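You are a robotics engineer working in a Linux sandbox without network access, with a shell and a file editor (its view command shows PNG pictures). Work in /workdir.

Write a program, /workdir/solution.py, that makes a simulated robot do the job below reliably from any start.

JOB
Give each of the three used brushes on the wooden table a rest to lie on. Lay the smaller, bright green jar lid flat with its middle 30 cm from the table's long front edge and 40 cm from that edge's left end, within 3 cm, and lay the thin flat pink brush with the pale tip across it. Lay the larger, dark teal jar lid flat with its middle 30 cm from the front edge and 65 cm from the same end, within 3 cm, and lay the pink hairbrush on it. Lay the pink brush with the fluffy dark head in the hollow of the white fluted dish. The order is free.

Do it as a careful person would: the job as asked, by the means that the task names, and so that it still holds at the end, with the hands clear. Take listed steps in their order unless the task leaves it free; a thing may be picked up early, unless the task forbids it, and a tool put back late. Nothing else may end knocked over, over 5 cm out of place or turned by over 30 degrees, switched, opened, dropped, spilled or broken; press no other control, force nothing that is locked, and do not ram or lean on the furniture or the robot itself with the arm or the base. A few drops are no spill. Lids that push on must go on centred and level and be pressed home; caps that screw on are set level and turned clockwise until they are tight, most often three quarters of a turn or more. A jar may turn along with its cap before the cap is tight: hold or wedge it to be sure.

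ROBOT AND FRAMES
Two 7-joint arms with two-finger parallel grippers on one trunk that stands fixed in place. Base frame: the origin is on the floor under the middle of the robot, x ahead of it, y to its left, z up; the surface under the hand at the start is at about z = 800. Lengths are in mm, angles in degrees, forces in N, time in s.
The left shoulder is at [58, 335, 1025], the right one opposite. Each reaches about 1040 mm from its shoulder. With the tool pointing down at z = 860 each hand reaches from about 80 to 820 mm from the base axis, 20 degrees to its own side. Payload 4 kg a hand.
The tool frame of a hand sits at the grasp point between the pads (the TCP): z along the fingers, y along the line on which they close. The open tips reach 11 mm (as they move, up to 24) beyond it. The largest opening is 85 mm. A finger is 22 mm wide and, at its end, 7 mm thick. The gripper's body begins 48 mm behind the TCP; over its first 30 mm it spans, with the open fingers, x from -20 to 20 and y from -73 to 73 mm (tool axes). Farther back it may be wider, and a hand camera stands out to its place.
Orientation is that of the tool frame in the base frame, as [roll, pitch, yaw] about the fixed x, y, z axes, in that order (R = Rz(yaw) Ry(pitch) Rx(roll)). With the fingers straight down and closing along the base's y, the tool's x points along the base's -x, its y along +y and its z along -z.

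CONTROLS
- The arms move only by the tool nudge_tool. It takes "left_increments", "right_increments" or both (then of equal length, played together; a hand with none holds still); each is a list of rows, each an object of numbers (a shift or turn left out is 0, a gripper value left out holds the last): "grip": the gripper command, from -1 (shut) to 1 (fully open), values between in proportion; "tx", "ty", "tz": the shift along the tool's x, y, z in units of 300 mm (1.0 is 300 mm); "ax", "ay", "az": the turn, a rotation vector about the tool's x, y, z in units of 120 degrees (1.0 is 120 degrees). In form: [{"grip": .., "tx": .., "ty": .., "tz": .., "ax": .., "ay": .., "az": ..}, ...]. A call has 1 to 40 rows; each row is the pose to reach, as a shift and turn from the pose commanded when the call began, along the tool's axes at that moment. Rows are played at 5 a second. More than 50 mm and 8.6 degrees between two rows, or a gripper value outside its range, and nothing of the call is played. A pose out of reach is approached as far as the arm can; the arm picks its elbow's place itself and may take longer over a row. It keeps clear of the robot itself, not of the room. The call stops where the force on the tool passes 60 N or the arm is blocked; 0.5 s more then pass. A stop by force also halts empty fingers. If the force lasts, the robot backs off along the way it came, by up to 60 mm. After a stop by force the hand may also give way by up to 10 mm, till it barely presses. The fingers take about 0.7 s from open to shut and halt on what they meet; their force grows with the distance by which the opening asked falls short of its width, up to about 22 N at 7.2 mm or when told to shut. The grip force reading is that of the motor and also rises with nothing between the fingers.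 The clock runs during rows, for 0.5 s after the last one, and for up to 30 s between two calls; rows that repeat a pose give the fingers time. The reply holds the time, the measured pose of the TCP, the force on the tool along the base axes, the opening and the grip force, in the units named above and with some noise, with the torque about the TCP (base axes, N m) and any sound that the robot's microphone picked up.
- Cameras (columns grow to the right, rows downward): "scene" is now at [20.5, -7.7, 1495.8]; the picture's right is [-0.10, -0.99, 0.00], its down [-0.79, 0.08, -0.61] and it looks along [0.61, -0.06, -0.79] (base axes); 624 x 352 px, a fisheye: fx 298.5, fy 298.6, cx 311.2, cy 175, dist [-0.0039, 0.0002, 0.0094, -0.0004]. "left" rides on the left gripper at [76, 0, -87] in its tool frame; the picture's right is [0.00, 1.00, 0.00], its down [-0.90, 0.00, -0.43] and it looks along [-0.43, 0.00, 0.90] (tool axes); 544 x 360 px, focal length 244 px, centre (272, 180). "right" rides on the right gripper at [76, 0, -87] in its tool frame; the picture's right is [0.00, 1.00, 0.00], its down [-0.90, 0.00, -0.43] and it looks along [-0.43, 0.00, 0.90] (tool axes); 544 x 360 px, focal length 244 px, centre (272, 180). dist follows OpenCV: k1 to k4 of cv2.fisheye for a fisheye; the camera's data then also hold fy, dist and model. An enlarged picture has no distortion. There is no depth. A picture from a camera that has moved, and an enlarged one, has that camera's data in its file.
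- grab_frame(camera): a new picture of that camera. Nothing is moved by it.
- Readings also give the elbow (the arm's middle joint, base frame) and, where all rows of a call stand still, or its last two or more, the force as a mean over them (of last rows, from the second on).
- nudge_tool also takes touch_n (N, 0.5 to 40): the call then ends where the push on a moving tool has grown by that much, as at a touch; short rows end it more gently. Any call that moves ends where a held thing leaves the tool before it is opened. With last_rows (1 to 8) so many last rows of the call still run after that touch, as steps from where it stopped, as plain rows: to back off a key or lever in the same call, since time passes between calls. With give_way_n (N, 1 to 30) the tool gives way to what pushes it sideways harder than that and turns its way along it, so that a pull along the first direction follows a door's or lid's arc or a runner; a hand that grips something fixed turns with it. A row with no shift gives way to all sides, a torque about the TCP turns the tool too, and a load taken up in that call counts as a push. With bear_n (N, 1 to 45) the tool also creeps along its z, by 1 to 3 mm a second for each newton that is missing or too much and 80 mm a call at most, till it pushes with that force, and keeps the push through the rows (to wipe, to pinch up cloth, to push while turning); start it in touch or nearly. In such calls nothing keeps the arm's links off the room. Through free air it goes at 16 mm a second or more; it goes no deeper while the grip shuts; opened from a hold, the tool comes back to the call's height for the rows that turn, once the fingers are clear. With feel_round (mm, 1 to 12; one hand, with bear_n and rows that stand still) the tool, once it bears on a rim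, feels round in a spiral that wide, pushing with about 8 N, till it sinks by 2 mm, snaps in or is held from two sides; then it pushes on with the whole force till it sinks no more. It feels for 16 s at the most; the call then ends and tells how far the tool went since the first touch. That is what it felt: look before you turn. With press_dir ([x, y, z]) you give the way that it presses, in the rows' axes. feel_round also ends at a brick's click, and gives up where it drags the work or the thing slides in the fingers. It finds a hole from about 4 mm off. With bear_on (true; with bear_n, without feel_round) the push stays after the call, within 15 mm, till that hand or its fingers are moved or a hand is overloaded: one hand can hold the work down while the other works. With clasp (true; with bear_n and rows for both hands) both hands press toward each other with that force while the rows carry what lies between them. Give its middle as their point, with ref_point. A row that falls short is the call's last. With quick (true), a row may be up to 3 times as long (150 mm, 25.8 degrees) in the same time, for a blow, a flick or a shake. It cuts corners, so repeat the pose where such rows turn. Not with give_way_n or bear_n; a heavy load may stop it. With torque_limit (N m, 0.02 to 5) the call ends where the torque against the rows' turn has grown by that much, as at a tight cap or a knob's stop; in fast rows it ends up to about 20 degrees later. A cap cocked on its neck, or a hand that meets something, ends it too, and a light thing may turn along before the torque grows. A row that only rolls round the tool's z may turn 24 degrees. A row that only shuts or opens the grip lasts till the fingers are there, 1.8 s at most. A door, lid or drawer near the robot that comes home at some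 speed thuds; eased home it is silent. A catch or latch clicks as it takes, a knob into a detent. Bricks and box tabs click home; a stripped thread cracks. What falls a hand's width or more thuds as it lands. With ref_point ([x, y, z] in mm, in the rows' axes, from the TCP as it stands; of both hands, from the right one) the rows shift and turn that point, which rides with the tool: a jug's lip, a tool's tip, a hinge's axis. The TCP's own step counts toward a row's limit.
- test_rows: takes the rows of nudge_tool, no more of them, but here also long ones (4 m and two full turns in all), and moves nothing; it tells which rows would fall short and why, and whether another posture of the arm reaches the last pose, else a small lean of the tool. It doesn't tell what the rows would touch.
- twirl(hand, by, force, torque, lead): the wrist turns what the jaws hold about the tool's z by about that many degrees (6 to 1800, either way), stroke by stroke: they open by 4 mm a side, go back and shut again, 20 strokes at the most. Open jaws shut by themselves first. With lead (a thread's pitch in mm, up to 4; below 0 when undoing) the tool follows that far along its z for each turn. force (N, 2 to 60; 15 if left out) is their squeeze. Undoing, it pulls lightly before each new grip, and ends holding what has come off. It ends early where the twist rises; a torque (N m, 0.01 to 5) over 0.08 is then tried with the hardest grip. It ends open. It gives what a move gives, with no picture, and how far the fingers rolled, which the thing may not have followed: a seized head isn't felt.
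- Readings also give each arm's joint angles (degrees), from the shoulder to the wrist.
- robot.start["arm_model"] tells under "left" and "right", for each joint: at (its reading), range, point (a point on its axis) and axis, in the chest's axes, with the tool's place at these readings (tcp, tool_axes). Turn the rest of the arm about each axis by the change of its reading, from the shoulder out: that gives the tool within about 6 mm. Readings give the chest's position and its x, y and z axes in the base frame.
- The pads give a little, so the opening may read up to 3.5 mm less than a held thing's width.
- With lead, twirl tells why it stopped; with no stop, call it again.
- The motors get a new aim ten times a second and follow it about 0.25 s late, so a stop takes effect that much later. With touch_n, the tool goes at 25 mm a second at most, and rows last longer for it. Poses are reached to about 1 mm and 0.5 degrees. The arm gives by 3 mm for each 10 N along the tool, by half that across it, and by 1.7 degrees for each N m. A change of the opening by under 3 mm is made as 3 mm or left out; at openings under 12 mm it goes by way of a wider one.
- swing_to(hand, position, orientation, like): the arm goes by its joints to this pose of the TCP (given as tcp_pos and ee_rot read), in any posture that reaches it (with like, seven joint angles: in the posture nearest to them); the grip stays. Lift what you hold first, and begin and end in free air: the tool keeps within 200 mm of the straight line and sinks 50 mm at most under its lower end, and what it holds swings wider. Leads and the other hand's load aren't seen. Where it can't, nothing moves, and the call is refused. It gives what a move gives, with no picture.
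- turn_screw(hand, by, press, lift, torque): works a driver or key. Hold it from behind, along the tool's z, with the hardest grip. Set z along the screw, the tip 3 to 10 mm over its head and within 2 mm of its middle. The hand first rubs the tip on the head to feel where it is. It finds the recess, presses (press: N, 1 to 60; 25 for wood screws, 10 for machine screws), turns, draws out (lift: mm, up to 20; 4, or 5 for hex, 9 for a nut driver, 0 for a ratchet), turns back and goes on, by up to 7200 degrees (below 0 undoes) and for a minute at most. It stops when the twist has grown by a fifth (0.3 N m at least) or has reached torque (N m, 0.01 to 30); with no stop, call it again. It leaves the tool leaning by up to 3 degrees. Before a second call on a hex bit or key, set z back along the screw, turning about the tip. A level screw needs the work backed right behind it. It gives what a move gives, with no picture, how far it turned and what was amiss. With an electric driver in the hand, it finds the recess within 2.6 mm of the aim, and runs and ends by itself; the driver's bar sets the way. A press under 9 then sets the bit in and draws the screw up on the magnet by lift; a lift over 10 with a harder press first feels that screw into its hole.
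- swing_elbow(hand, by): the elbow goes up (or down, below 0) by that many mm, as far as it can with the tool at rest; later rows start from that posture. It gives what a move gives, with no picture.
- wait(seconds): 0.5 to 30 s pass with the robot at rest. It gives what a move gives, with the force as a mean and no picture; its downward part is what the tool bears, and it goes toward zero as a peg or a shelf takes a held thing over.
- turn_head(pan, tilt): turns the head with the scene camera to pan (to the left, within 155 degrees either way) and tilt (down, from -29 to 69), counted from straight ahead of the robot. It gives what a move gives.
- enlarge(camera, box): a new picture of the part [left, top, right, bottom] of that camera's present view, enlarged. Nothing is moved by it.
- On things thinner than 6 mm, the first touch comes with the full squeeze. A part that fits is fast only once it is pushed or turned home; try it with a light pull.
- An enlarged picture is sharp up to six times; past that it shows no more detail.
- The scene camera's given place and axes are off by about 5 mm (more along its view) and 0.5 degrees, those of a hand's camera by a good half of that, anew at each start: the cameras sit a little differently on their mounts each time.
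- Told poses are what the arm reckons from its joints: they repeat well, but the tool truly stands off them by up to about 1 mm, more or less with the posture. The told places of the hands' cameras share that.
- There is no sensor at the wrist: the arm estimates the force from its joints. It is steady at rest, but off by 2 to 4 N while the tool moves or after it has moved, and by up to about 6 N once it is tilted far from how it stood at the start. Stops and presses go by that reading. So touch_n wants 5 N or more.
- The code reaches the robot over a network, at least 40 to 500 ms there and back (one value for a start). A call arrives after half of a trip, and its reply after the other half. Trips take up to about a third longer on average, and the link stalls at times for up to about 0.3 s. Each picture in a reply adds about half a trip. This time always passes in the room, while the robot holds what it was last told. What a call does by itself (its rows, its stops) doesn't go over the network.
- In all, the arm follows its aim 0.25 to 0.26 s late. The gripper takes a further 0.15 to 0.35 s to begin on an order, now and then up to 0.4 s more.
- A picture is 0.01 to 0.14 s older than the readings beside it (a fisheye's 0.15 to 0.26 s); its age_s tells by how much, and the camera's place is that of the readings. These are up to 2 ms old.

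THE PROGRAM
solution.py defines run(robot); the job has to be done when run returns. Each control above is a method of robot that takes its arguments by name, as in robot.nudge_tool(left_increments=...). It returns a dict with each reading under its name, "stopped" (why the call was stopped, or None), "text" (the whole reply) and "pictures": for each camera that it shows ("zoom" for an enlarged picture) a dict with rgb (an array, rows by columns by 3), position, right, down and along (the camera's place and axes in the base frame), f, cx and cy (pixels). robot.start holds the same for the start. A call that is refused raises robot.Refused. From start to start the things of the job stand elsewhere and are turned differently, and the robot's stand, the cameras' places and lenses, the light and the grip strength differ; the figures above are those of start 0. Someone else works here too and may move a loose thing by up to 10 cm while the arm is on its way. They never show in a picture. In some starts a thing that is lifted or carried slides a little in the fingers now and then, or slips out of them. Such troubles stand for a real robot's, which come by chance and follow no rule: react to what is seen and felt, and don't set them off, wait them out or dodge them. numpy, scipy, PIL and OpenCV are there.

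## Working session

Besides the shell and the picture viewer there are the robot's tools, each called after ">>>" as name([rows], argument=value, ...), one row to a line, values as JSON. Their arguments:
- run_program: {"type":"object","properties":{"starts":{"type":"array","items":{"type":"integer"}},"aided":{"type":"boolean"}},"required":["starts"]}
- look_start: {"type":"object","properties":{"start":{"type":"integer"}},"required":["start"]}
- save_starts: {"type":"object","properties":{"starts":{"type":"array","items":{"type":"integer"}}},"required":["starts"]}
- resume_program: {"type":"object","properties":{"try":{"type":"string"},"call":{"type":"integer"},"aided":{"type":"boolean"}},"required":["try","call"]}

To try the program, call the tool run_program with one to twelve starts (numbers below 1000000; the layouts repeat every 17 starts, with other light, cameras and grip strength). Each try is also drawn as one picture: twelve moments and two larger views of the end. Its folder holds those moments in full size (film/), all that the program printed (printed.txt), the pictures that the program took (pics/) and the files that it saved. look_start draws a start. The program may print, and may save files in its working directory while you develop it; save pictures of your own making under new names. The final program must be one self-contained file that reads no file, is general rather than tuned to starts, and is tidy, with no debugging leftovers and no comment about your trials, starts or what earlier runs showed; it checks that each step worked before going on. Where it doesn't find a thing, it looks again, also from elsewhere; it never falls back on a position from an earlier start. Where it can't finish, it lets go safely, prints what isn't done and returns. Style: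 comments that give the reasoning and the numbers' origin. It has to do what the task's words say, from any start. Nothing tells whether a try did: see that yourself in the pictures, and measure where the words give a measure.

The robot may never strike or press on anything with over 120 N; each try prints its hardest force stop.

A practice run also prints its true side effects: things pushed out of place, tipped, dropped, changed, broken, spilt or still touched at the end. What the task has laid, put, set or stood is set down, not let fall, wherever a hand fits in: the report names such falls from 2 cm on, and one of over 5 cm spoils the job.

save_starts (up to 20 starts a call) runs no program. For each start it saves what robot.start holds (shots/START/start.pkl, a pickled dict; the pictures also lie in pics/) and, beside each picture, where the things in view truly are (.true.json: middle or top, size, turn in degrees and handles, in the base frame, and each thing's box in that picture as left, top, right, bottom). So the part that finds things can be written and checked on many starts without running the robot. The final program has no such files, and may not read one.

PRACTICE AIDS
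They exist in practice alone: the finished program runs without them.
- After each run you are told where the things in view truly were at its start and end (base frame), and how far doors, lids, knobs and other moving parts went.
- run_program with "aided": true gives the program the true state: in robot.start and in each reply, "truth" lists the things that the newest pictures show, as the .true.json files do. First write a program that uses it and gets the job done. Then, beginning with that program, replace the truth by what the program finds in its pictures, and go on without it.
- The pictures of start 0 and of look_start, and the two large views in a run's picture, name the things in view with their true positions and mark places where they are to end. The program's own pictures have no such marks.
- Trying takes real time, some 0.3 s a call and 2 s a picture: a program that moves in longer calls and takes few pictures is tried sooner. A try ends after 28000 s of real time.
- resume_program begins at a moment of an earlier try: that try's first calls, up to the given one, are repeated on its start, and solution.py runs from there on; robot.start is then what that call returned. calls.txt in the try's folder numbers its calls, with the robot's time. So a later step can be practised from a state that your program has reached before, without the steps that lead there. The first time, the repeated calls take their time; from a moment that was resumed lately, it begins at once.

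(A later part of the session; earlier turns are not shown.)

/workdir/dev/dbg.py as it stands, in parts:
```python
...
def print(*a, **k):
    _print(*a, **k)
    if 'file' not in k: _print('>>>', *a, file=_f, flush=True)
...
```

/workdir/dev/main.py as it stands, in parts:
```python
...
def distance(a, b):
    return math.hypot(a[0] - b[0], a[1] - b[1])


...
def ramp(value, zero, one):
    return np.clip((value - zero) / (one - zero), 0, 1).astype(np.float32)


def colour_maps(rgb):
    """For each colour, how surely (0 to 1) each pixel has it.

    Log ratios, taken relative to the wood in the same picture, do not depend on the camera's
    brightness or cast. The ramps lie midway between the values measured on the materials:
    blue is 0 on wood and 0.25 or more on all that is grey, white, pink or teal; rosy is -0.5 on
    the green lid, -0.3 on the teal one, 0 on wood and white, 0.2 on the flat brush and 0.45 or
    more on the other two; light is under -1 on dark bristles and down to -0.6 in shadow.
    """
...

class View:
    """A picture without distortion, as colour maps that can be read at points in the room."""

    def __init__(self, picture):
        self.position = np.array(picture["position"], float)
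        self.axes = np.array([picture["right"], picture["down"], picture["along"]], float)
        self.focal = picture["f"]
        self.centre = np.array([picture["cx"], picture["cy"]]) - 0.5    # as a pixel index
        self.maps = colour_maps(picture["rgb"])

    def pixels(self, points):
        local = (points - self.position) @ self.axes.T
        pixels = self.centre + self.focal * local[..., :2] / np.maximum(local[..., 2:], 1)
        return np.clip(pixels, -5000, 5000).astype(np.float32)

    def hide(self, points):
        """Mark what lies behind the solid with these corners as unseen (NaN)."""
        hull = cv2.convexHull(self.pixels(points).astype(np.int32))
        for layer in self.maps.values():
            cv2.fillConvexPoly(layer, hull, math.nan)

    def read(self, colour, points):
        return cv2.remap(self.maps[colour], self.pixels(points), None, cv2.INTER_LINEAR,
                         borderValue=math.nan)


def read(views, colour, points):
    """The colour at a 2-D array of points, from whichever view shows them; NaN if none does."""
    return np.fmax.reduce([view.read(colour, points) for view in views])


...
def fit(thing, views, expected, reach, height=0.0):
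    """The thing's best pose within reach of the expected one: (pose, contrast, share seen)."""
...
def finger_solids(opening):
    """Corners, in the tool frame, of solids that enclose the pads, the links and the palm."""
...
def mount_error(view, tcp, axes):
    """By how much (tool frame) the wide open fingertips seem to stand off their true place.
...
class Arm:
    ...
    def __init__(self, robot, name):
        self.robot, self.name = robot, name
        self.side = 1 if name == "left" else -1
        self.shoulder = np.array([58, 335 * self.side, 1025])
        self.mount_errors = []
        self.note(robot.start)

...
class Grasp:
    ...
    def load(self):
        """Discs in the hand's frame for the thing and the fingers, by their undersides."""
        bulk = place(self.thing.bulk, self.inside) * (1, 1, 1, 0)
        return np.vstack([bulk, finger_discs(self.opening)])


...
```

```bash
cd /workdir/dev; cat > ev6.py <<'E'
import glob,cv2,numpy as np,math,sys,collections
import main as M
from util import *
rows=[]
for f in sys.argv[1:]:
    rgb=cv2.imread(f)[:,:,::-1]
    log=np.log(cv2.GaussianBlur(np.asarray(rgb,np.float32),(0,0),0.8)+3)
    r,b,l=log[...,0]-log[...,1],log[...,2]-log[...,1],log[...,1]
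    H=np.histogram2d(b.ravel(),r.ravel(),bins=(180,272),range=((-.6,.3),(-.4,.6)))[0]
    H=np.clip(np.log1p(H)*40,0,255).astype(np.uint8); H=cv2.cvtColor(H,cv2.COLOR_GRAY2BGR)
    for bb in (-.4,-.3,-.2,-.1,0): cv2.line(H,(0,int((bb+.6)*200)),(30,int((bb+.6)*200)),(0,255,255)); cv2.putText(H,str(bb),(32,int((bb+.6)*200)+4),0,.3,(0,255,255))
    m=M.colour_maps(rgb)
    t=[cv2.resize(np.clip(rgb[:,:,::-1]*1.5,0,255).astype(np.uint8),(272,180)),H]+[cv2.cvtColor(cv2.resize((m[k]*255).astype(np.uint8),(272,180)),cv2.COLOR_GRAY2BGR) for k in ('wood','pale','pink')]
    rows.append(np.hstack(t))
cv2.imwrite('../pics/m2.png',np.vstack(rows))
E
ls ../runs/011_start111/pics/*right.png | tr '\n' ' ' | sed 's#../runs/011_start111/pics/##g'; python3 ev6.py ../runs/011_start103/pics/{061,098,106}_right.png $(ls ../runs/011_start111/pics/*right.png | sed -n '2p;12,13p')
```

```text
000_right.png 013_right.png 017_right.png 025_right.png 034_right.png 036_right.png 040_right.png 050_right.png 059_right.png 061_right.png 064_right.png 068_right.png 078_right.png 086_right.png 
```

View /workdir/pics/m2.png

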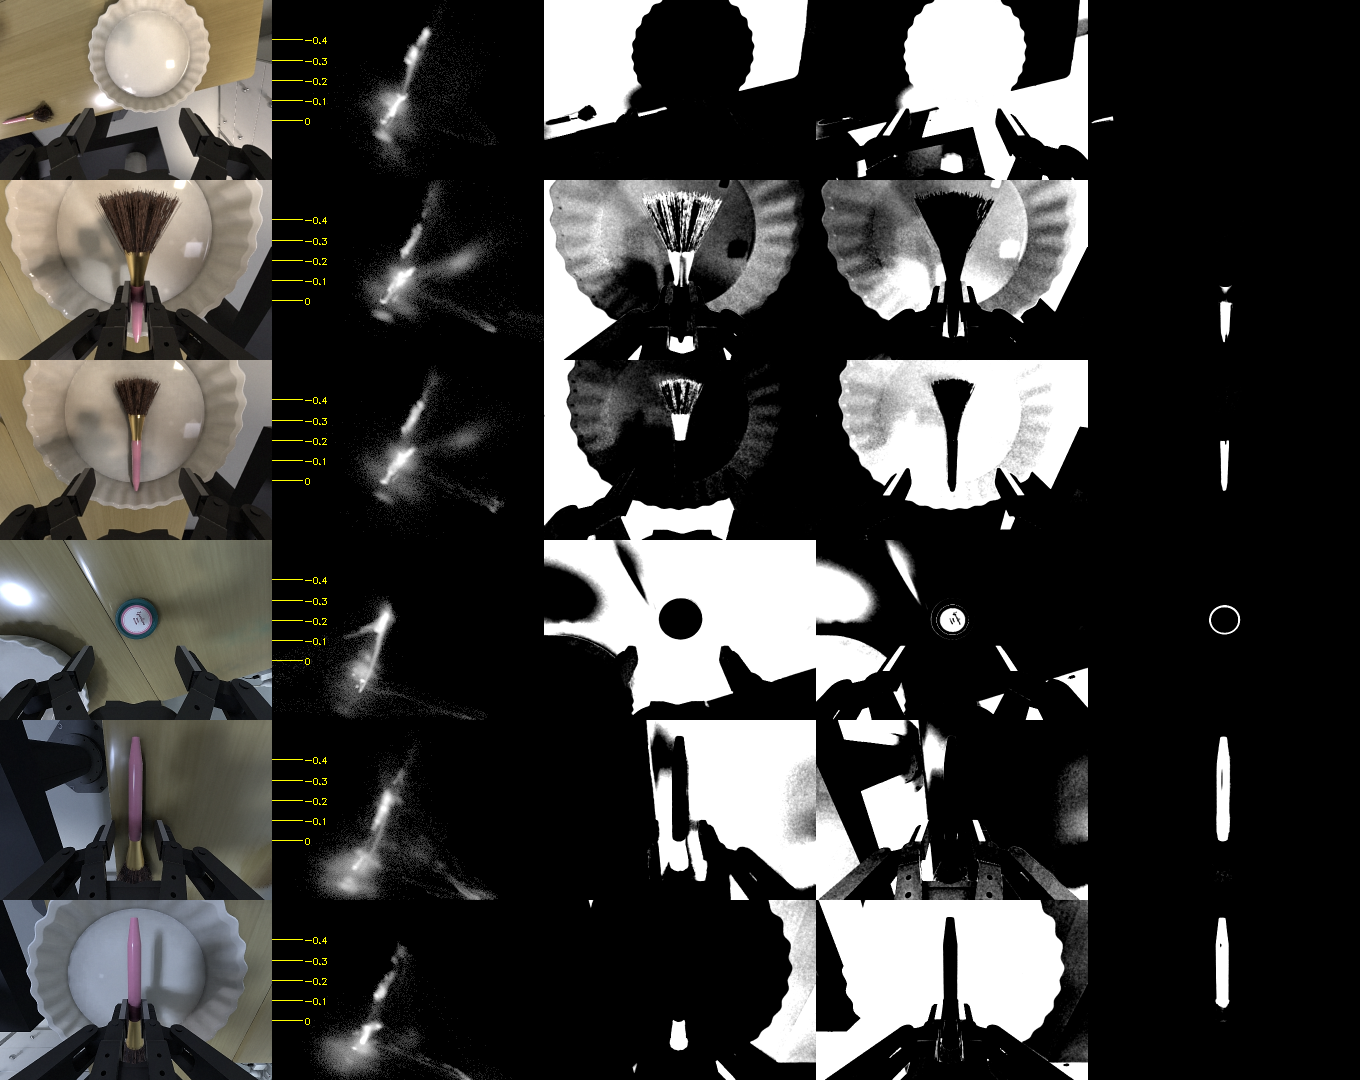

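```bash
cd /workdir/dev; cat > ev7.py <<'E'
import glob,cv2,numpy as np,math,sys,collections
def chans(f):
    rgb=cv2.imread(f)[:,:,::-1]
    log=np.log(cv2.GaussianBlur(np.asarray(rgb,np.float32),(0,0),0.8)+3)[::2,::2]
    return log[...,0]-log[...,1],log[...,2]-log[...,1],log[...,1]
def ref(r,b,l,p,win):
    lit=(l>math.log(30))&(abs(r+.35*b+.04)<.15)
    w=lit&(b<np.percentile(b[lit],p)+win)
    return np.median(r[w]),np.median(b[w]),np.median(l[w]),w.mean()
P=[(3,.1),(5,.1),(3,.12),(5,.08),(8,.08)]
dev=collections.defaultdict(list)
for d in sorted(glob.glob('../runs/01[01]_start*')+glob.glob('../runs/005_start*')):
    R=collections.defaultdict(list); F=collections.defaultdict(list)
    for f in sorted(glob.glob(d+'/pics/*.png')):
        if '/000' in f: continue
        c=chans(f); cam=f.split('_')[-1][:-4]
        R[cam].append([ref(*c,*p) for p in P]); F[cam].append(f[8:])
    s=d[8:].ljust(14)
    for c in R:
        a=np.array(R[c]); m=np.median(a,axis=0)
        for i,p in enumerate(P): dev[p]+=[(round(float(x[1]-m[i,1]),3),round(float(x[0]+.35*x[1]-m[i,0]-.35*m[i,1]),3),round(float(x[3]),2),f) for x,f in zip(a[:,i],F[c])]
        s+=' | %s rosy %.2f b %.2f %.2f %.2f'%(c[0],m[1,0]+.35*m[1,1],a[:,1,1].min(),m[1,1],a[:,1,1].max())
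    if '/011' in d: print(s)
for p in P:
    a=sorted(dev[p]); print(p,len(a),'sd',np.std([x[0] for x in a]).round(3),'rosy',max(abs(x[1]) for x in a)); print('  ',a[:2],'\n  ',a[-3:])
E
python3 ev7.py
```

```text
011_start100   | z rosy -0.05 b -0.31 -0.31 -0.30 | l rosy -0.06 b -0.29 -0.27 -0.25 | r rosy -0.03 b -0.33 -0.29 -0.27
011_start101   | z rosy -0.03 b -0.28 -0.28 -0.27 | l rosy -0.04 b -0.31 -0.30 -0.27 | r rosy -0.02 b -0.36 -0.30 -0.27
011_start102   | z rosy -0.05 b -0.28 -0.28 -0.27 | l rosy -0.07 b -0.28 -0.26 -0.24 | r rosy -0.07 b -0.29 -0.23 -0.21
011_start103   | z rosy -0.04 b -0.28 -0.27 -0.27 | l rosy -0.04 b -0.30 -0.28 -0.26 | r rosy 0.01 b -0.37 -0.33 -0.27
011_start104   | z rosy -0.01 b -0.29 -0.28 -0.28 | l rosy -0.08 b -0.31 -0.29 -0.27 | r rosy -0.07 b -0.34 -0.27 -0.24
011_start105   | z rosy -0.06 b -0.27 -0.27 -0.26 | l rosy -0.02 b -0.31 -0.30 -0.28 | r rosy -0.04 b -0.35 -0.28 -0.26
011_start106   | z rosy -0.06 b -0.27 -0.27 -0.27 | l rosy 0.00 b -0.33 -0.31 -0.30 | r rosy -0.04 b -0.38 -0.30 -0.27
011_start107   | z rosy -0.03 b -0.28 -0.28 -0.28 | l rosy -0.05 b -0.29 -0.26 -0.24 | r rosy -0.07 b -0.33 -0.25 -0.23
011_start108   | z rosy -0.07 b -0.30 -0.30 -0.29 | l rosy -0.04 b -0.33 -0.33 -0.32 | r rosy -0.04 b -0.35 -0.30 -0.26
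011_start109   | z rosy -0.03 b -0.28 -0.28 -0.28 | l rosy -0.02 b -0.33 -0.31 -0.29 | r rosy -0.03 b -0.35 -0.28 -0.26
011_start110   | z rosy -0.03 b -0.30 -0.30 -0.29 | l rosy -0.03 b -0.32 -0.31 -0.30 | r rosy -0.10 b -0.29 -0.24 -0.22
011_start111   | z rosy -0.03 b -0.27 -0.27 -0.27 | l rosy 0.00 b -0.34 -0.32 -0.31 | r rosy -0.05 b -0.23 -0.18 -0.13
(3, 0.1) 1155 sd 0.03 rosy 0.039
   [(-0.113, 0.012, 0.04, '005_start3/pics/043_right.png'), (-0.084, 0.001, 0.22, '010_start5/pics/067_right.png')] 
   [(0.226, 0.018, 0.44, '005_start6/pics/085_right.png'), (0.232, 0.023, 0.45, '005_start5/pics/078_right.png'), (0.237, 0.017, 0.59, '005_start9/pics/074_right.png')]
(5, 0.1) 1155 sd 0.029 rosy 0.032
   [(-0.081, -0.0, 0.25, '010_start5/pics/067_right.png'), (-0.08, 0.005, 0.26, '011_start106/pics/061_right.png')] 
   [(0.236, 0.019, 0.54, '005_start5/pics/078_right.png'), (0.237, 0.015, 0.59, '005_start6/pics/085_right.png'), (0.261, 0.02, 0.77, '005_start9/pics/074_right.png')]
(3, 0.12) 1155 sd 0.03 rosy 0.033
   [(-0.072, 0.0, 0.31, '011_start106/pics/061_right.png'), (-0.071, -0.001, 0.29, '010_start5/pics/067_right.png')] 
   [(0.256, 0.018, 0.72, '005_start6/pics/085_right.png'), (0.262, 0.022, 0.77, '005_start2/pics/077_right.png'), (0.267, 0.022, 0.82, '005_start9/pics/074_right.png')]
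(5, 0.08) 1155 sd 0.031 rosy 0.039
   [(-0.093, 0.007, 0.11, '011_start103/pics/063_right.png'), (-0.091, 0.003, 0.14, '010_start10/pics/059_right.png')] 
   [(0.227, 0.02, 0.4, '005_start6/pics/085_right.png'), (0.23, 0.019, 0.46, '005_start9/pics/074_right.png'), (0.231, 0.025, 0.39, '005_start5/pics/078_right.png')]
(8, 0.08) 1155 sd 0.029 rosy 0.034
   [(-0.096, 0.003, 0.2, '011_start106/pics/061_right.png'), (-0.091, 0.003, 0.22, '010_start2/pics/062_right.png')] 
   [(0.229, 0.018, 0.46, '005_start6/pics/085_right.png'), (0.23, 0.022, 0.44, '005_start5/pics/078_right.png'), (0.232, 0.018, 0.52, '005_start9/pics/074_right.png')]
```

```bash
cd /workdir/dev; cp main.py main_v1.py; python3 - <<'E'
s=open('main.py').read()
a=s.index('def colour_maps(rgb):'); b=s.index('class View:')
new='''def log_colours(rgb):
    """Each pixel as log (red / green), log (blue / green) and log green: red, blue and light."""
    log = np.log(cv2.GaussianBlur(np.asarray(rgb, np.float32), (0, 0), 0.8) + 3)
    return np.stack([log[..., 0] - log[..., 1], log[..., 2] - log[..., 1], log[..., 1]], axis=-1)


def wood_colour(colours):
    """The table's colour in a picture: that of its yellowest large area."""
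    red, blue, light = np.moveaxis(colours, -1, 0)
    plain = (abs(red + 0.35 * blue + 0.04) < 0.15) & (light > math.log(30))    # wood, white, grey
    colours = colours[plain] if plain.any() else colours.reshape(-1, 3)
    return np.median(colours[colours[:, 1] < np.percentile(colours[:, 1], 5) + 0.1], axis=0)


def colour_maps(colours):
    """For each colour, how surely (0 to 1) each pixel has it.

    The log colours count from the wood's, and so do not depend on the camera's brightness or
    cast. The ramps lie midway between the values measured on the materials: blue is within 0.08
    on wood and 0.18 or more on all that is grey, white, pink or teal; rosy is -0.5 on the green
    lid, -0.3 on the teal one, 0 on wood and white, 0.2 on the flat brush and 0.45 or more on the
    other two; light is under -1 on dark bristles and down to -0.6 in shadow.
    """
    red, blue, light = np.moveaxis(colours, -1, 0)
    rosy = red + 0.35 * blue        # this mix is what a warm lamp leaves unchanged
    cool = ramp(blue, *COOL)
    dark = ramp(light, -0.6, -0.95)
    black = ramp(light, -0.95, -1.35)
    return {
        "wood": ramp(rosy, -0.22, -0.12) * (1 - cool) * (1 - black),
        "green": ramp(rosy, -0.14, -0.3) * (1 - cool),
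        "teal": ramp(rosy, -0.08, -0.18) * cool,
        "pale": ramp(abs(rosy), 0.16, 0.08) * cool * (1 - dark),
        "blush": ramp(rosy, 0.07, 0.14) * ramp(rosy, 0.45, 0.33) * cool * (1 - dark),
        "pink": ramp(rosy, 0.24, 0.34) * cool * (1 - black),
        "dark": dark,
        "light": np.ascontiguousarray(light),
    }


COOL=(0.1,0.2)
'''
s=s[:a]+new+s[b:]
s=s.replace('''    def __init__(self, picture):
        self.position''','''    def __init__(self, picture, maps):
        self.position''').replace('self.maps = colour_maps(picture["rgb"])','self.maps = maps')
open('main_t.py','w').write(s)
E
cat > ev8.py <<'E'
import glob,json,re,os,sys,pickle,collections
from util import *
import main_t as M, main_v1 as O
from scipy.spatial.transform import Rotation
from multiprocessing import Pool
NAMES={t.name:t for t in M.THINGS+[M.CORNER]}
def records(d):
    log=json.load(open(d+'/log2.json')); fs=[f for f in sorted(glob.glob(d+'/pics/*.png')) if '/000' not in f]
    assert len(fs)==len(log)
    by={e['call']:dict(e,file=f,fits=[]) for e,f in zip(log,fs)}; cur=None
    for l in open(d+'/debug.txt'):
        m=re.match(r'(\d+) (grab_frame|enlarge)',l)
        if m: cur=by[int(m.group(1))]
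        m=re.match(r'\s+fit (.*) reach (\d+) h (-?\d+) (\[.*\]) moved (\d+) q (\S+) seen (\S+)',l)
        if m: cur['fits'].append((m.group(1),int(m.group(2)),float(m.group(3)),eval(m.group(4)),float(m.group(6)),float(m.group(7))))
    return list(by.values())
VAR={'old':None,'pool':((.1,.2),1),'poolchroma':((.1,.2),0),'pool.08-.18':((.08,.18),1),'pool.06-.2':((.06,.2),1)}
def work(d):
    out=[]; woods=collections.defaultdict(list); errs=collections.defaultdict(list); prev=None
    for e in records(d):
        p=load(e['file']); cam=e['cam']; C=M.log_colours(p['rgb']); w=M.wood_colour(C); woods[cam].append(w); V={}
        for k,v in VAR.items():
            if v is None: maps=O.colour_maps(p['rgb'])
            else:
                M.COOL=v[0]; ref=np.median(woods[cam],axis=0)
                if not v[1]: ref[2]=w[2]
                maps=M.colour_maps(C-ref)
            V[k]=M.View(p,maps)
        if cam!='scene':
            s=e['state']; t=np.array(s[cam+'_tcp_pos']); R=Rotation.from_euler('xyz',s[cam+'_ee_rot'],degrees=True).as_matrix(); op=s[cam+'_gripper_width']
            if op>84 and len(errs[cam])<3:
                er=M.mount_error(V['old'],t,R)
                if er is not None: errs[cam].append(er)
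            for v in V.values():
                if errs[cam]: v.position-=R@np.median(errs[cam],axis=0)
                for S in M.finger_solids(op): v.hide(S@R.T+t)
        for name,reach,h,pose,q,seen in e['fits']:
            if reach==20: continue
            r={}
            for k in VAR:
                pp,qq,ss=M.fit(NAMES[name],[V[k]]+([prev[k]] if cam=='scene' else []),np.array(pose)+(4,-4,0),30,h); r[k]=(M.distance(pp,pose),qq,ss)
            out.append((name,cam=='scene',e['file'][8:],r))
        prev=V
    return out
if __name__=='__main__':
    with Pool(os.cpu_count()) as P: R=sum(P.map(work,sorted(glob.glob('../runs/01[01]_start*'))),[])
    pickle.dump(R,open('ev8.pkl','wb'))
    for name in NAMES:
        for head in (False,True):
            a=[r for r in R if r[0]==name and r[1]==head]
            print(name[:12].ljust(12),'head' if head else 'hand',len(a),*['| %s q %.2f %.2f %.2f d %.1f'%(k[-6:],*np.percentile([r[3][k][1] for r in a],[0,5,50]),max(r[3][k][0] for r in a)) for k in VAR])
E
nproc; time python3 ev8.py
```

```text
2
teal lid     hand 150 | old q 0.00 0.28 0.96 d 8.1 | pool q 0.00 0.28 0.96 d 7.9 | chroma q 0.00 0.28 0.96 d 7.9 | 08-.18 q 0.00 0.28 0.95 d 7.7 | .06-.2 q 0.00 0.28 0.95 d 7.9
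teal lid     head 48 | old q 0.27 0.29 0.56 d 0.4 | pool q 0.27 0.29 0.56 d 0.4 | chroma q 0.27 0.29 0.56 d 0.4 | 08-.18 q 0.27 0.29 0.55 d 1.0 | .06-.2 q 0.27 0.29 0.54 d 1.0
dish         hand 86 | old q 0.24 0.52 0.64 d 15.0 | pool q 0.45 0.51 0.63 d 15.0 | chroma q 0.45 0.51 0.64 d 15.2 | 08-.18 q 0.46 0.52 0.64 d 15.1 | .06-.2 q 0.43 0.50 0.63 d 15.1
dish         head 51 | old q 0.46 0.51 0.73 d 0.2 | pool q 0.48 0.52 0.74 d 1.6 | chroma q 0.48 0.52 0.74 d 1.6 | 08-.18 q 0.51 0.57 0.73 d 1.8 | .06-.2 q 0.49 0.55 0.72 d 1.5
green lid    hand 147 | old q 0.62 0.79 0.93 d 1.0 | pool q 0.62 0.79 0.93 d 1.0 | chroma q 0.62 0.79 0.93 d 1.0 | 08-.18 q 0.60 0.79 0.93 d 1.0 | .06-.2 q 0.60 0.78 0.93 d 1.0
green lid    head 48 | old q 0.51 0.54 0.74 d 5.2 | pool q 0.51 0.54 0.74 d 5.2 | chroma q 0.51 0.54 0.74 d 5.2 | 08-.18 q 0.51 0.53 0.74 d 5.2 | .06-.2 q 0.50 0.53 0.74 d 5.2
hairbrush    hand 108 | old q 0.68 0.73 0.84 d 2.2 | pool q 0.69 0.73 0.84 d 2.2 | chroma q 0.69 0.74 0.84 d 2.2 | 08-.18 q 0.69 0.73 0.84 d 2.2 | .06-.2 q 0.69 0.73 0.84 d 2.2
hairbrush    head 48 | old q 0.60 0.63 0.70 d 1.5 | pool q 0.60 0.63 0.70 d 1.3 | chroma q 0.60 0.63 0.70 d 1.5 | 08-.18 q 0.60 0.63 0.70 d 1.3 | .06-.2 q 0.60 0.63 0.70 d 1.3
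fluffy brush hand 96 | old q 0.56 0.64 0.81 d 4.0 | pool q 0.51 0.58 0.82 d 3.0 | chroma q 0.58 0.64 0.82 d 4.0 | 08-.18 q 0.51 0.58 0.82 d 3.0 | .06-.2 q 0.51 0.58 0.82 d 3.0
fluffy brush head 48 | old q 0.69 0.70 0.75 d 0.4 | pool q 0.69 0.70 0.75 d 0.4 | chroma q 0.69 0.70 0.75 d 0.4 | 08-.18 q 0.69 0.70 0.75 d 0.4 | .06-.2 q 0.69 0.70 0.75 d 0.4
flat brush   hand 102 | old q 0.84 0.89 0.97 d 2.5 | pool q 0.85 0.89 0.97 d 2.5 | chroma q 0.84 0.89 0.97 d 2.5 | 08-.18 q 0.83 0.89 0.97 d 2.5 | .06-.2 q 0.82 0.88 0.96 d 2.5
flat brush   head 48 | old q 0.72 0.75 0.88 d 1.3 | pool q 0.71 0.75 0.88 d 1.3 | chroma q 0.71 0.75 0.88 d 1.3 | 08-.18 q 0.67 0.72 0.86 d 1.3 | .06-.2 q 0.67 0.72 0.86 d 1.3
table's fron hand 24 | old q 0.82 0.83 0.90 d 2.3 | pool q 0.81 0.82 0.90 d 2.3 | chroma q 0.81 0.82 0.90 d 2.3 | 08-.18 q 0.80 0.81 0.89 d 2.5 | .06-.2 q 0.79 0.79 0.87 d 2.5
table's fron head 24 | old q 0.91 0.92 0.97 d 0.8 | pool q 0.91 0.92 0.97 d 0.8 | chroma q 0.91 0.92 0.97 d 0.8 | 08-.18 q 0.91 0.91 0.97 d 1.9 | .06-.2 q 0.90 0.90 0.96 d 1.9
real	3m52.810s
user	7m31.550s
sys	0m4.048s
```

```bash
cd /workdir; grep -H "reach 30 h" runs/01[01]*/debug.txt | grep -v "h 0 \|h 10 \|h 7 " | awk '{m=$(NF-4); if (m>3) print}' | cut -c6-140; echo; grep -A22 "fit flat brush reach 160" runs/011_start100/debug.txt | cut -c1-130 | head -30; grep -B8 -A8 Lost runs/011_start101/debug.txt | cut -c1-200
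```

```text
010_start14/debug.txt:      fit fluffy brush reach 30 h 57 [523.2, -453.0, 270.0] moved 4 q 0.63 seen 0.52
010_start4/debug.txt:      fit fluffy brush reach 30 h 57 [448.0, -413.4, 269.4] moved 4 q 0.70 seen 0.65
010_start5/debug.txt:      fit hairbrush reach 30 h 22 [616.7, -87.2, 281.0] moved 4 q 0.99 seen 0.25
010_start5/debug.txt:      fit fluffy brush reach 30 h 57 [453.8, -411.6, 270.4] moved 4 q 0.72 seen 0.58
011_start101/debug.txt:      fit hairbrush reach 30 h 22 [674.7, -154.2, 107.4] moved 5 q 0.70 seen 0.62
011_start102/debug.txt:      fit fluffy brush reach 30 h 57 [495.4, -366.8, 92.1] moved 5 q 0.86 seen 0.46

      fit flat brush reach 160 h 0 [400.8, 189.2, 269.8] moved 2 q 0.99 seen 1.00
      fit green lid reach 20 h 0 [619.1, 197.5, 0.1] moved 4 q 0.88 seen 0.56
97 t168 left 2  [400.8, 189.1, 899.9] [180.0, 0.0, -90.0] F [0.5, 1.2, -0.5] w 41.9 0.0 j [-41.0, 21.0, 46.0] 
98 t172 left 16 7 [400.9, 188.8, 826.1] [180.0, -0.0, -90.0] F [-0.2, 1.3, -1.1] w 41.9 0.1 j [-34.0, 29.0, 40.0] 
99 grab_frame left
      fit flat brush reach 160 h 0 [400.0, 189.8, 269.6] moved 1 q 0.98 seen 1.00
100 t174 left 2  [400.8, 188.8, 826.1] [180.0, -0.0, -90.0] F [-0.3, 1.4, -1.0] w 12.1 24.8 j [-34.0, 29.0, 40.0] 
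101 t176 left 2  [400.6, 189.1, 837.8] [-180.0, 0.0, -90.0] F [-0.1, 1.1, -0.6] w 12.1 24.5 j [-35.0, 28.0, 40.0] 
102 t177 left 4  [455.1, 190.5, 837.9] [180.0, 0.0, -93.0] F [0.2, 1.2, -1.4] w 12.1 25.0 j [-35.0, 29.0, 47.0] 
103 t179 left 4  [510.2, 194.0, 838.2] [180.0, -0.0, -95.0] F [-0.7, -0.2, -0.3] w 12.1 25.1 j [-35.0, 29.0, 53.0] 
104 t180 left 2  [509.9, 193.2, 847.2] [180.0, -0.0, -95.0] F [0.4, -0.1, -2.2] w 12.1 25.0 j [-36.0, 29.0, 54.0] 
105 t181 left 4  [564.2, 194.8, 847.7] [180.0, 0.0, -98.0] F [-0.4, 1.4, -1.0] w 12.1 25.0 j [-36.0, 30.0, 60.0] 
106 t183 left 4  [620.0, 197.8, 847.7] [-180.0, -0.0, -101.0] F [-0.9, -0.1, -0.9] w 12.1 25.4 j [-35.0, 30.0, 67.0] 
107 grab_frame left
      fit flat brush reach 30 h 22 [618.5, 198.3, 260.0] moved 2 q 0.88 seen 0.58
      fit green lid reach 160 h 0 [622.6, 199.0, 0.1] moved 4 q 0.81 seen 0.67
108 t185 left 2  [622.1, 198.9, 846.5] [-180.0, -0.0, -100.0] F [0.1, 0.6, -1.2] w 12.1 25.3 j [-35.0, 30.0, 67.0] 
109 t186 left 3 7 [622.3, 198.9, 840.7] [-180.0, -0.0, -100.0] F [0.2, 1.2, -1.1] w 12.1 25.3 j [-35.0, 30.0, 67.0] 
110 t188 left 14 5 [622.2, 198.4, 835.8] [180.0, 0.0, -100.0] F [0.5, 1.3, -0.4] w 12.1 25.0 j [-35.0, 30.0, 67.0] stopped in row 
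111 t190 left 2  [622.2, 198.3, 835.7] [180.0, 0.0, -100.0] F [0.4, 1.3, -0.9] w 41.9 0.1 j [-35.0, 30.0, 67.0] 
112 t192 left 5  [622.2, 198.3, 899.6] [180.0, 0.0, -100.0] F [0.5, 1.8, -2.5] w 41.9 0.1 j [-36.0, 28.0, 69.0] 
113 t194 left 2  [621.6, 198.8, 900.5] [-180.0, -0.0, -100.0] F [0.4, 2.0, -1.2] w 84.9 0.0 j [-36.0, 28.0, 69.0] 
114 grab_frame left
      fit green lid reach 160 h 0 [623.4, 199.5, 0.1] moved 1 q 0.85 seen 1.00
      fit flat brush reach 160 h 10 [622.0, 198.4, 259.1] moved 0 q 0.98 seen 1.00
115 t198 left 13  [349.8, 598.6, 1062.7] [180.0, 0.0, -60.0] F [0.5, 1.6, -1.2] w 84.9 0.1 j [-30.0, 7.0, 95.0] 
116 turn_head {'pan': 0, 'tilt': 55}
117 enlarge scene
118 enlarge scene
      fit teal lid reach 30 h 0 [615.4, -49.5, -20.7] moved 7 q 0.30 seen 1.00
      fit flat brush reach 20 h 0 [448.2, 122.5, 269.8] moved 1 q 0.86 seen 0.80
83 t140 left 2  [579.9, 173.6, 899.5] [-180.0, 0.0, -62.0] F [-1.3, 0.5, 0.3] w 85.1 0.1 j [-19.0, 14.0, 35.0] 
84 t144 left 18 7 [580.0, 172.9, 817.3] [-180.0, 0.0, -62.0] F [0.3, 0.7, 2.1] w 85.1 0.0 j [-18.0, 16.0, 34.0] 
85 grab_frame left
      fit green lid reach 160 h 0 [580.2, 172.8, 0.0] moved 0 q 0.95 seen 1.00
86 t146 left 2  [580.2, 173.0, 817.7] [-180.0, 0.0, -62.0] F [-0.2, 0.0, 1.8] w 71.5 44.9 j [-17.0, 16.0, 33.0] 
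87 t147 left 2  [580.5, 173.2, 829.1] [180.0, -0.0, -62.0] F [-0.5, -0.5, -0.8] w 71.5 45.0 j [-18.0, 15.0, 34.0] 
88 t148 left 4  [624.7, 138.4, 829.1] [180.0, 0.0, -62.0] F [-0.8, -0.2, 0.8] w 60.5 0.1 j [-17.0, 15.0, 34.0] stopped in row 4 (left hand): the held thing left the tool; the commanded pose is now the
>>> Lost the hold on the green lid (stopped in row 4 (left hand): the held thing left the tool; the commanded pose is now the measured one); taking it up anew.
89 t151 left 2  [623.7, 137.6, 829.1] [180.0, 0.0, -62.0] F [-1.3, -0.1, 0.8] w 84.9 0.0 j [-17.0, 15.0, 34.0] 
90 t152 left 5  [624.7, 138.5, 900.2] [-180.0, 0.0, -62.0] F [-1.0, 0.1, -1.0] w 84.9 0.0 j [-18.0, 14.0, 34.0] 
91 t153 left 2  [623.3, 137.3, 899.6] [-180.0, -0.0, -62.0] F [0.5, -1.0, 0.9] w 84.9 0.1 j [-18.0, 14.0, 34.0] 
92 grab_frame left
      fit green lid reach 160 h 0 [607.7, 163.6, 0.0] moved 30 q 0.99 seen 1.00
      fit flat brush reach 20 h 0 [448.0, 122.5, 270.3] moved 0 q 0.84 seen 0.67
93 t155 left 2  [608.0, 163.5, 900.9] [-180.0, 0.0, -62.0] F [-0.5, 0.0, -0.3] w 84.9 0.0 j [-18.0, 14.0, 36.0] 
94 grab_frame left
```

```bash
cd /workdir; cat > dev/heights.py <<'E'
import sys,re,glob,collections
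for d in sys.argv[1:]:
    H=collections.OrderedDict(); cur=None; base=None
    for l in open(d+'/debug.txt'):
        m=re.match(r'\d+ t\d+ (\w+) \d+ \d* ?(\[.*?\]) (\[.*?\]) F (\[.*?\]) w (\S+) (\S+)',l)
        if not m: continue
        p=eval(m.group(2)); w=float(m.group(5)); f=float(m.group(6))
        if f>10:
            if base is None: base=p[2]; cur=(len(H),round(w)); H[cur]=0
            H[cur]=max(H[cur],round(p[2]-base))
        else: base=None
    print(d[5:].ljust(14),*['w%d:%d'%(k[1],v) for k,v in H.items()])
E
python3 dev/heights.py runs/01[01]_*
```

```text
010_start1     w71:13 w62:22 w14:57 w71:13 w12:22
010_start10    w72:13 w63:22 w14:57 w71:13 w12:23
010_start13    w71:12 w62:22 w14:58 w72:12 w12:23
010_start14    w72:12 w62:22 w14:58 w70:13 w12:22
010_start15    w72:12 w63:0 w63:0 w63:22 w14:58 w70:13 w12:21
010_start16    w71:13 w63:22 w14:58 w71:13 w12:22
010_start2     w71:13 w63:21 w14:57 w72:12 w12:22
010_start3     w71:13 w62:21 w14:59 w72:12 w12:22
010_start4     w71:12 w62:21 w14:58 w72:12 w12:22
010_start5     w72:12 w25:43 w14:58 w72:12 w12:22
010_start6     w72:12 w63:22 w14:58 w70:13 w12:23
010_start7     w71:13 w63:21 w14:58 w71:11 w12:21
011_start100   w72:12 w62:22 w14:58 w70:14 w12:22
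011_start101   w72:13 w62:22 w14:57 w72:11 w71:12 w12:22
011_start102   w71:12 w62:22 w14:57 w72:13 w12:22
011_start103   w71:12 w62:22 w14:58 w71:12 w12:22
011_start104   w71:13 w63:22 w14:57 w72:13 w12:22
011_start105   w71:12 w62:22 w14:57 w72:12 w12:22
011_start106   w71:12 w63:23 w14:57 w72:13 w12:22
011_start107   w72:12 w62:22 w14:57 w71:14 w12:22
011_start108   w72:13 w63:22 w14:57 w70:12 w12:21
011_start109   w71:12 w63:21 w14:58 w71:13 w12:21
011_start110   w71:12 w63:30 w14:58 w71:12 w12:22
011_start111   w72:12 w63:21 w14:57 w71:13 w12:22
```

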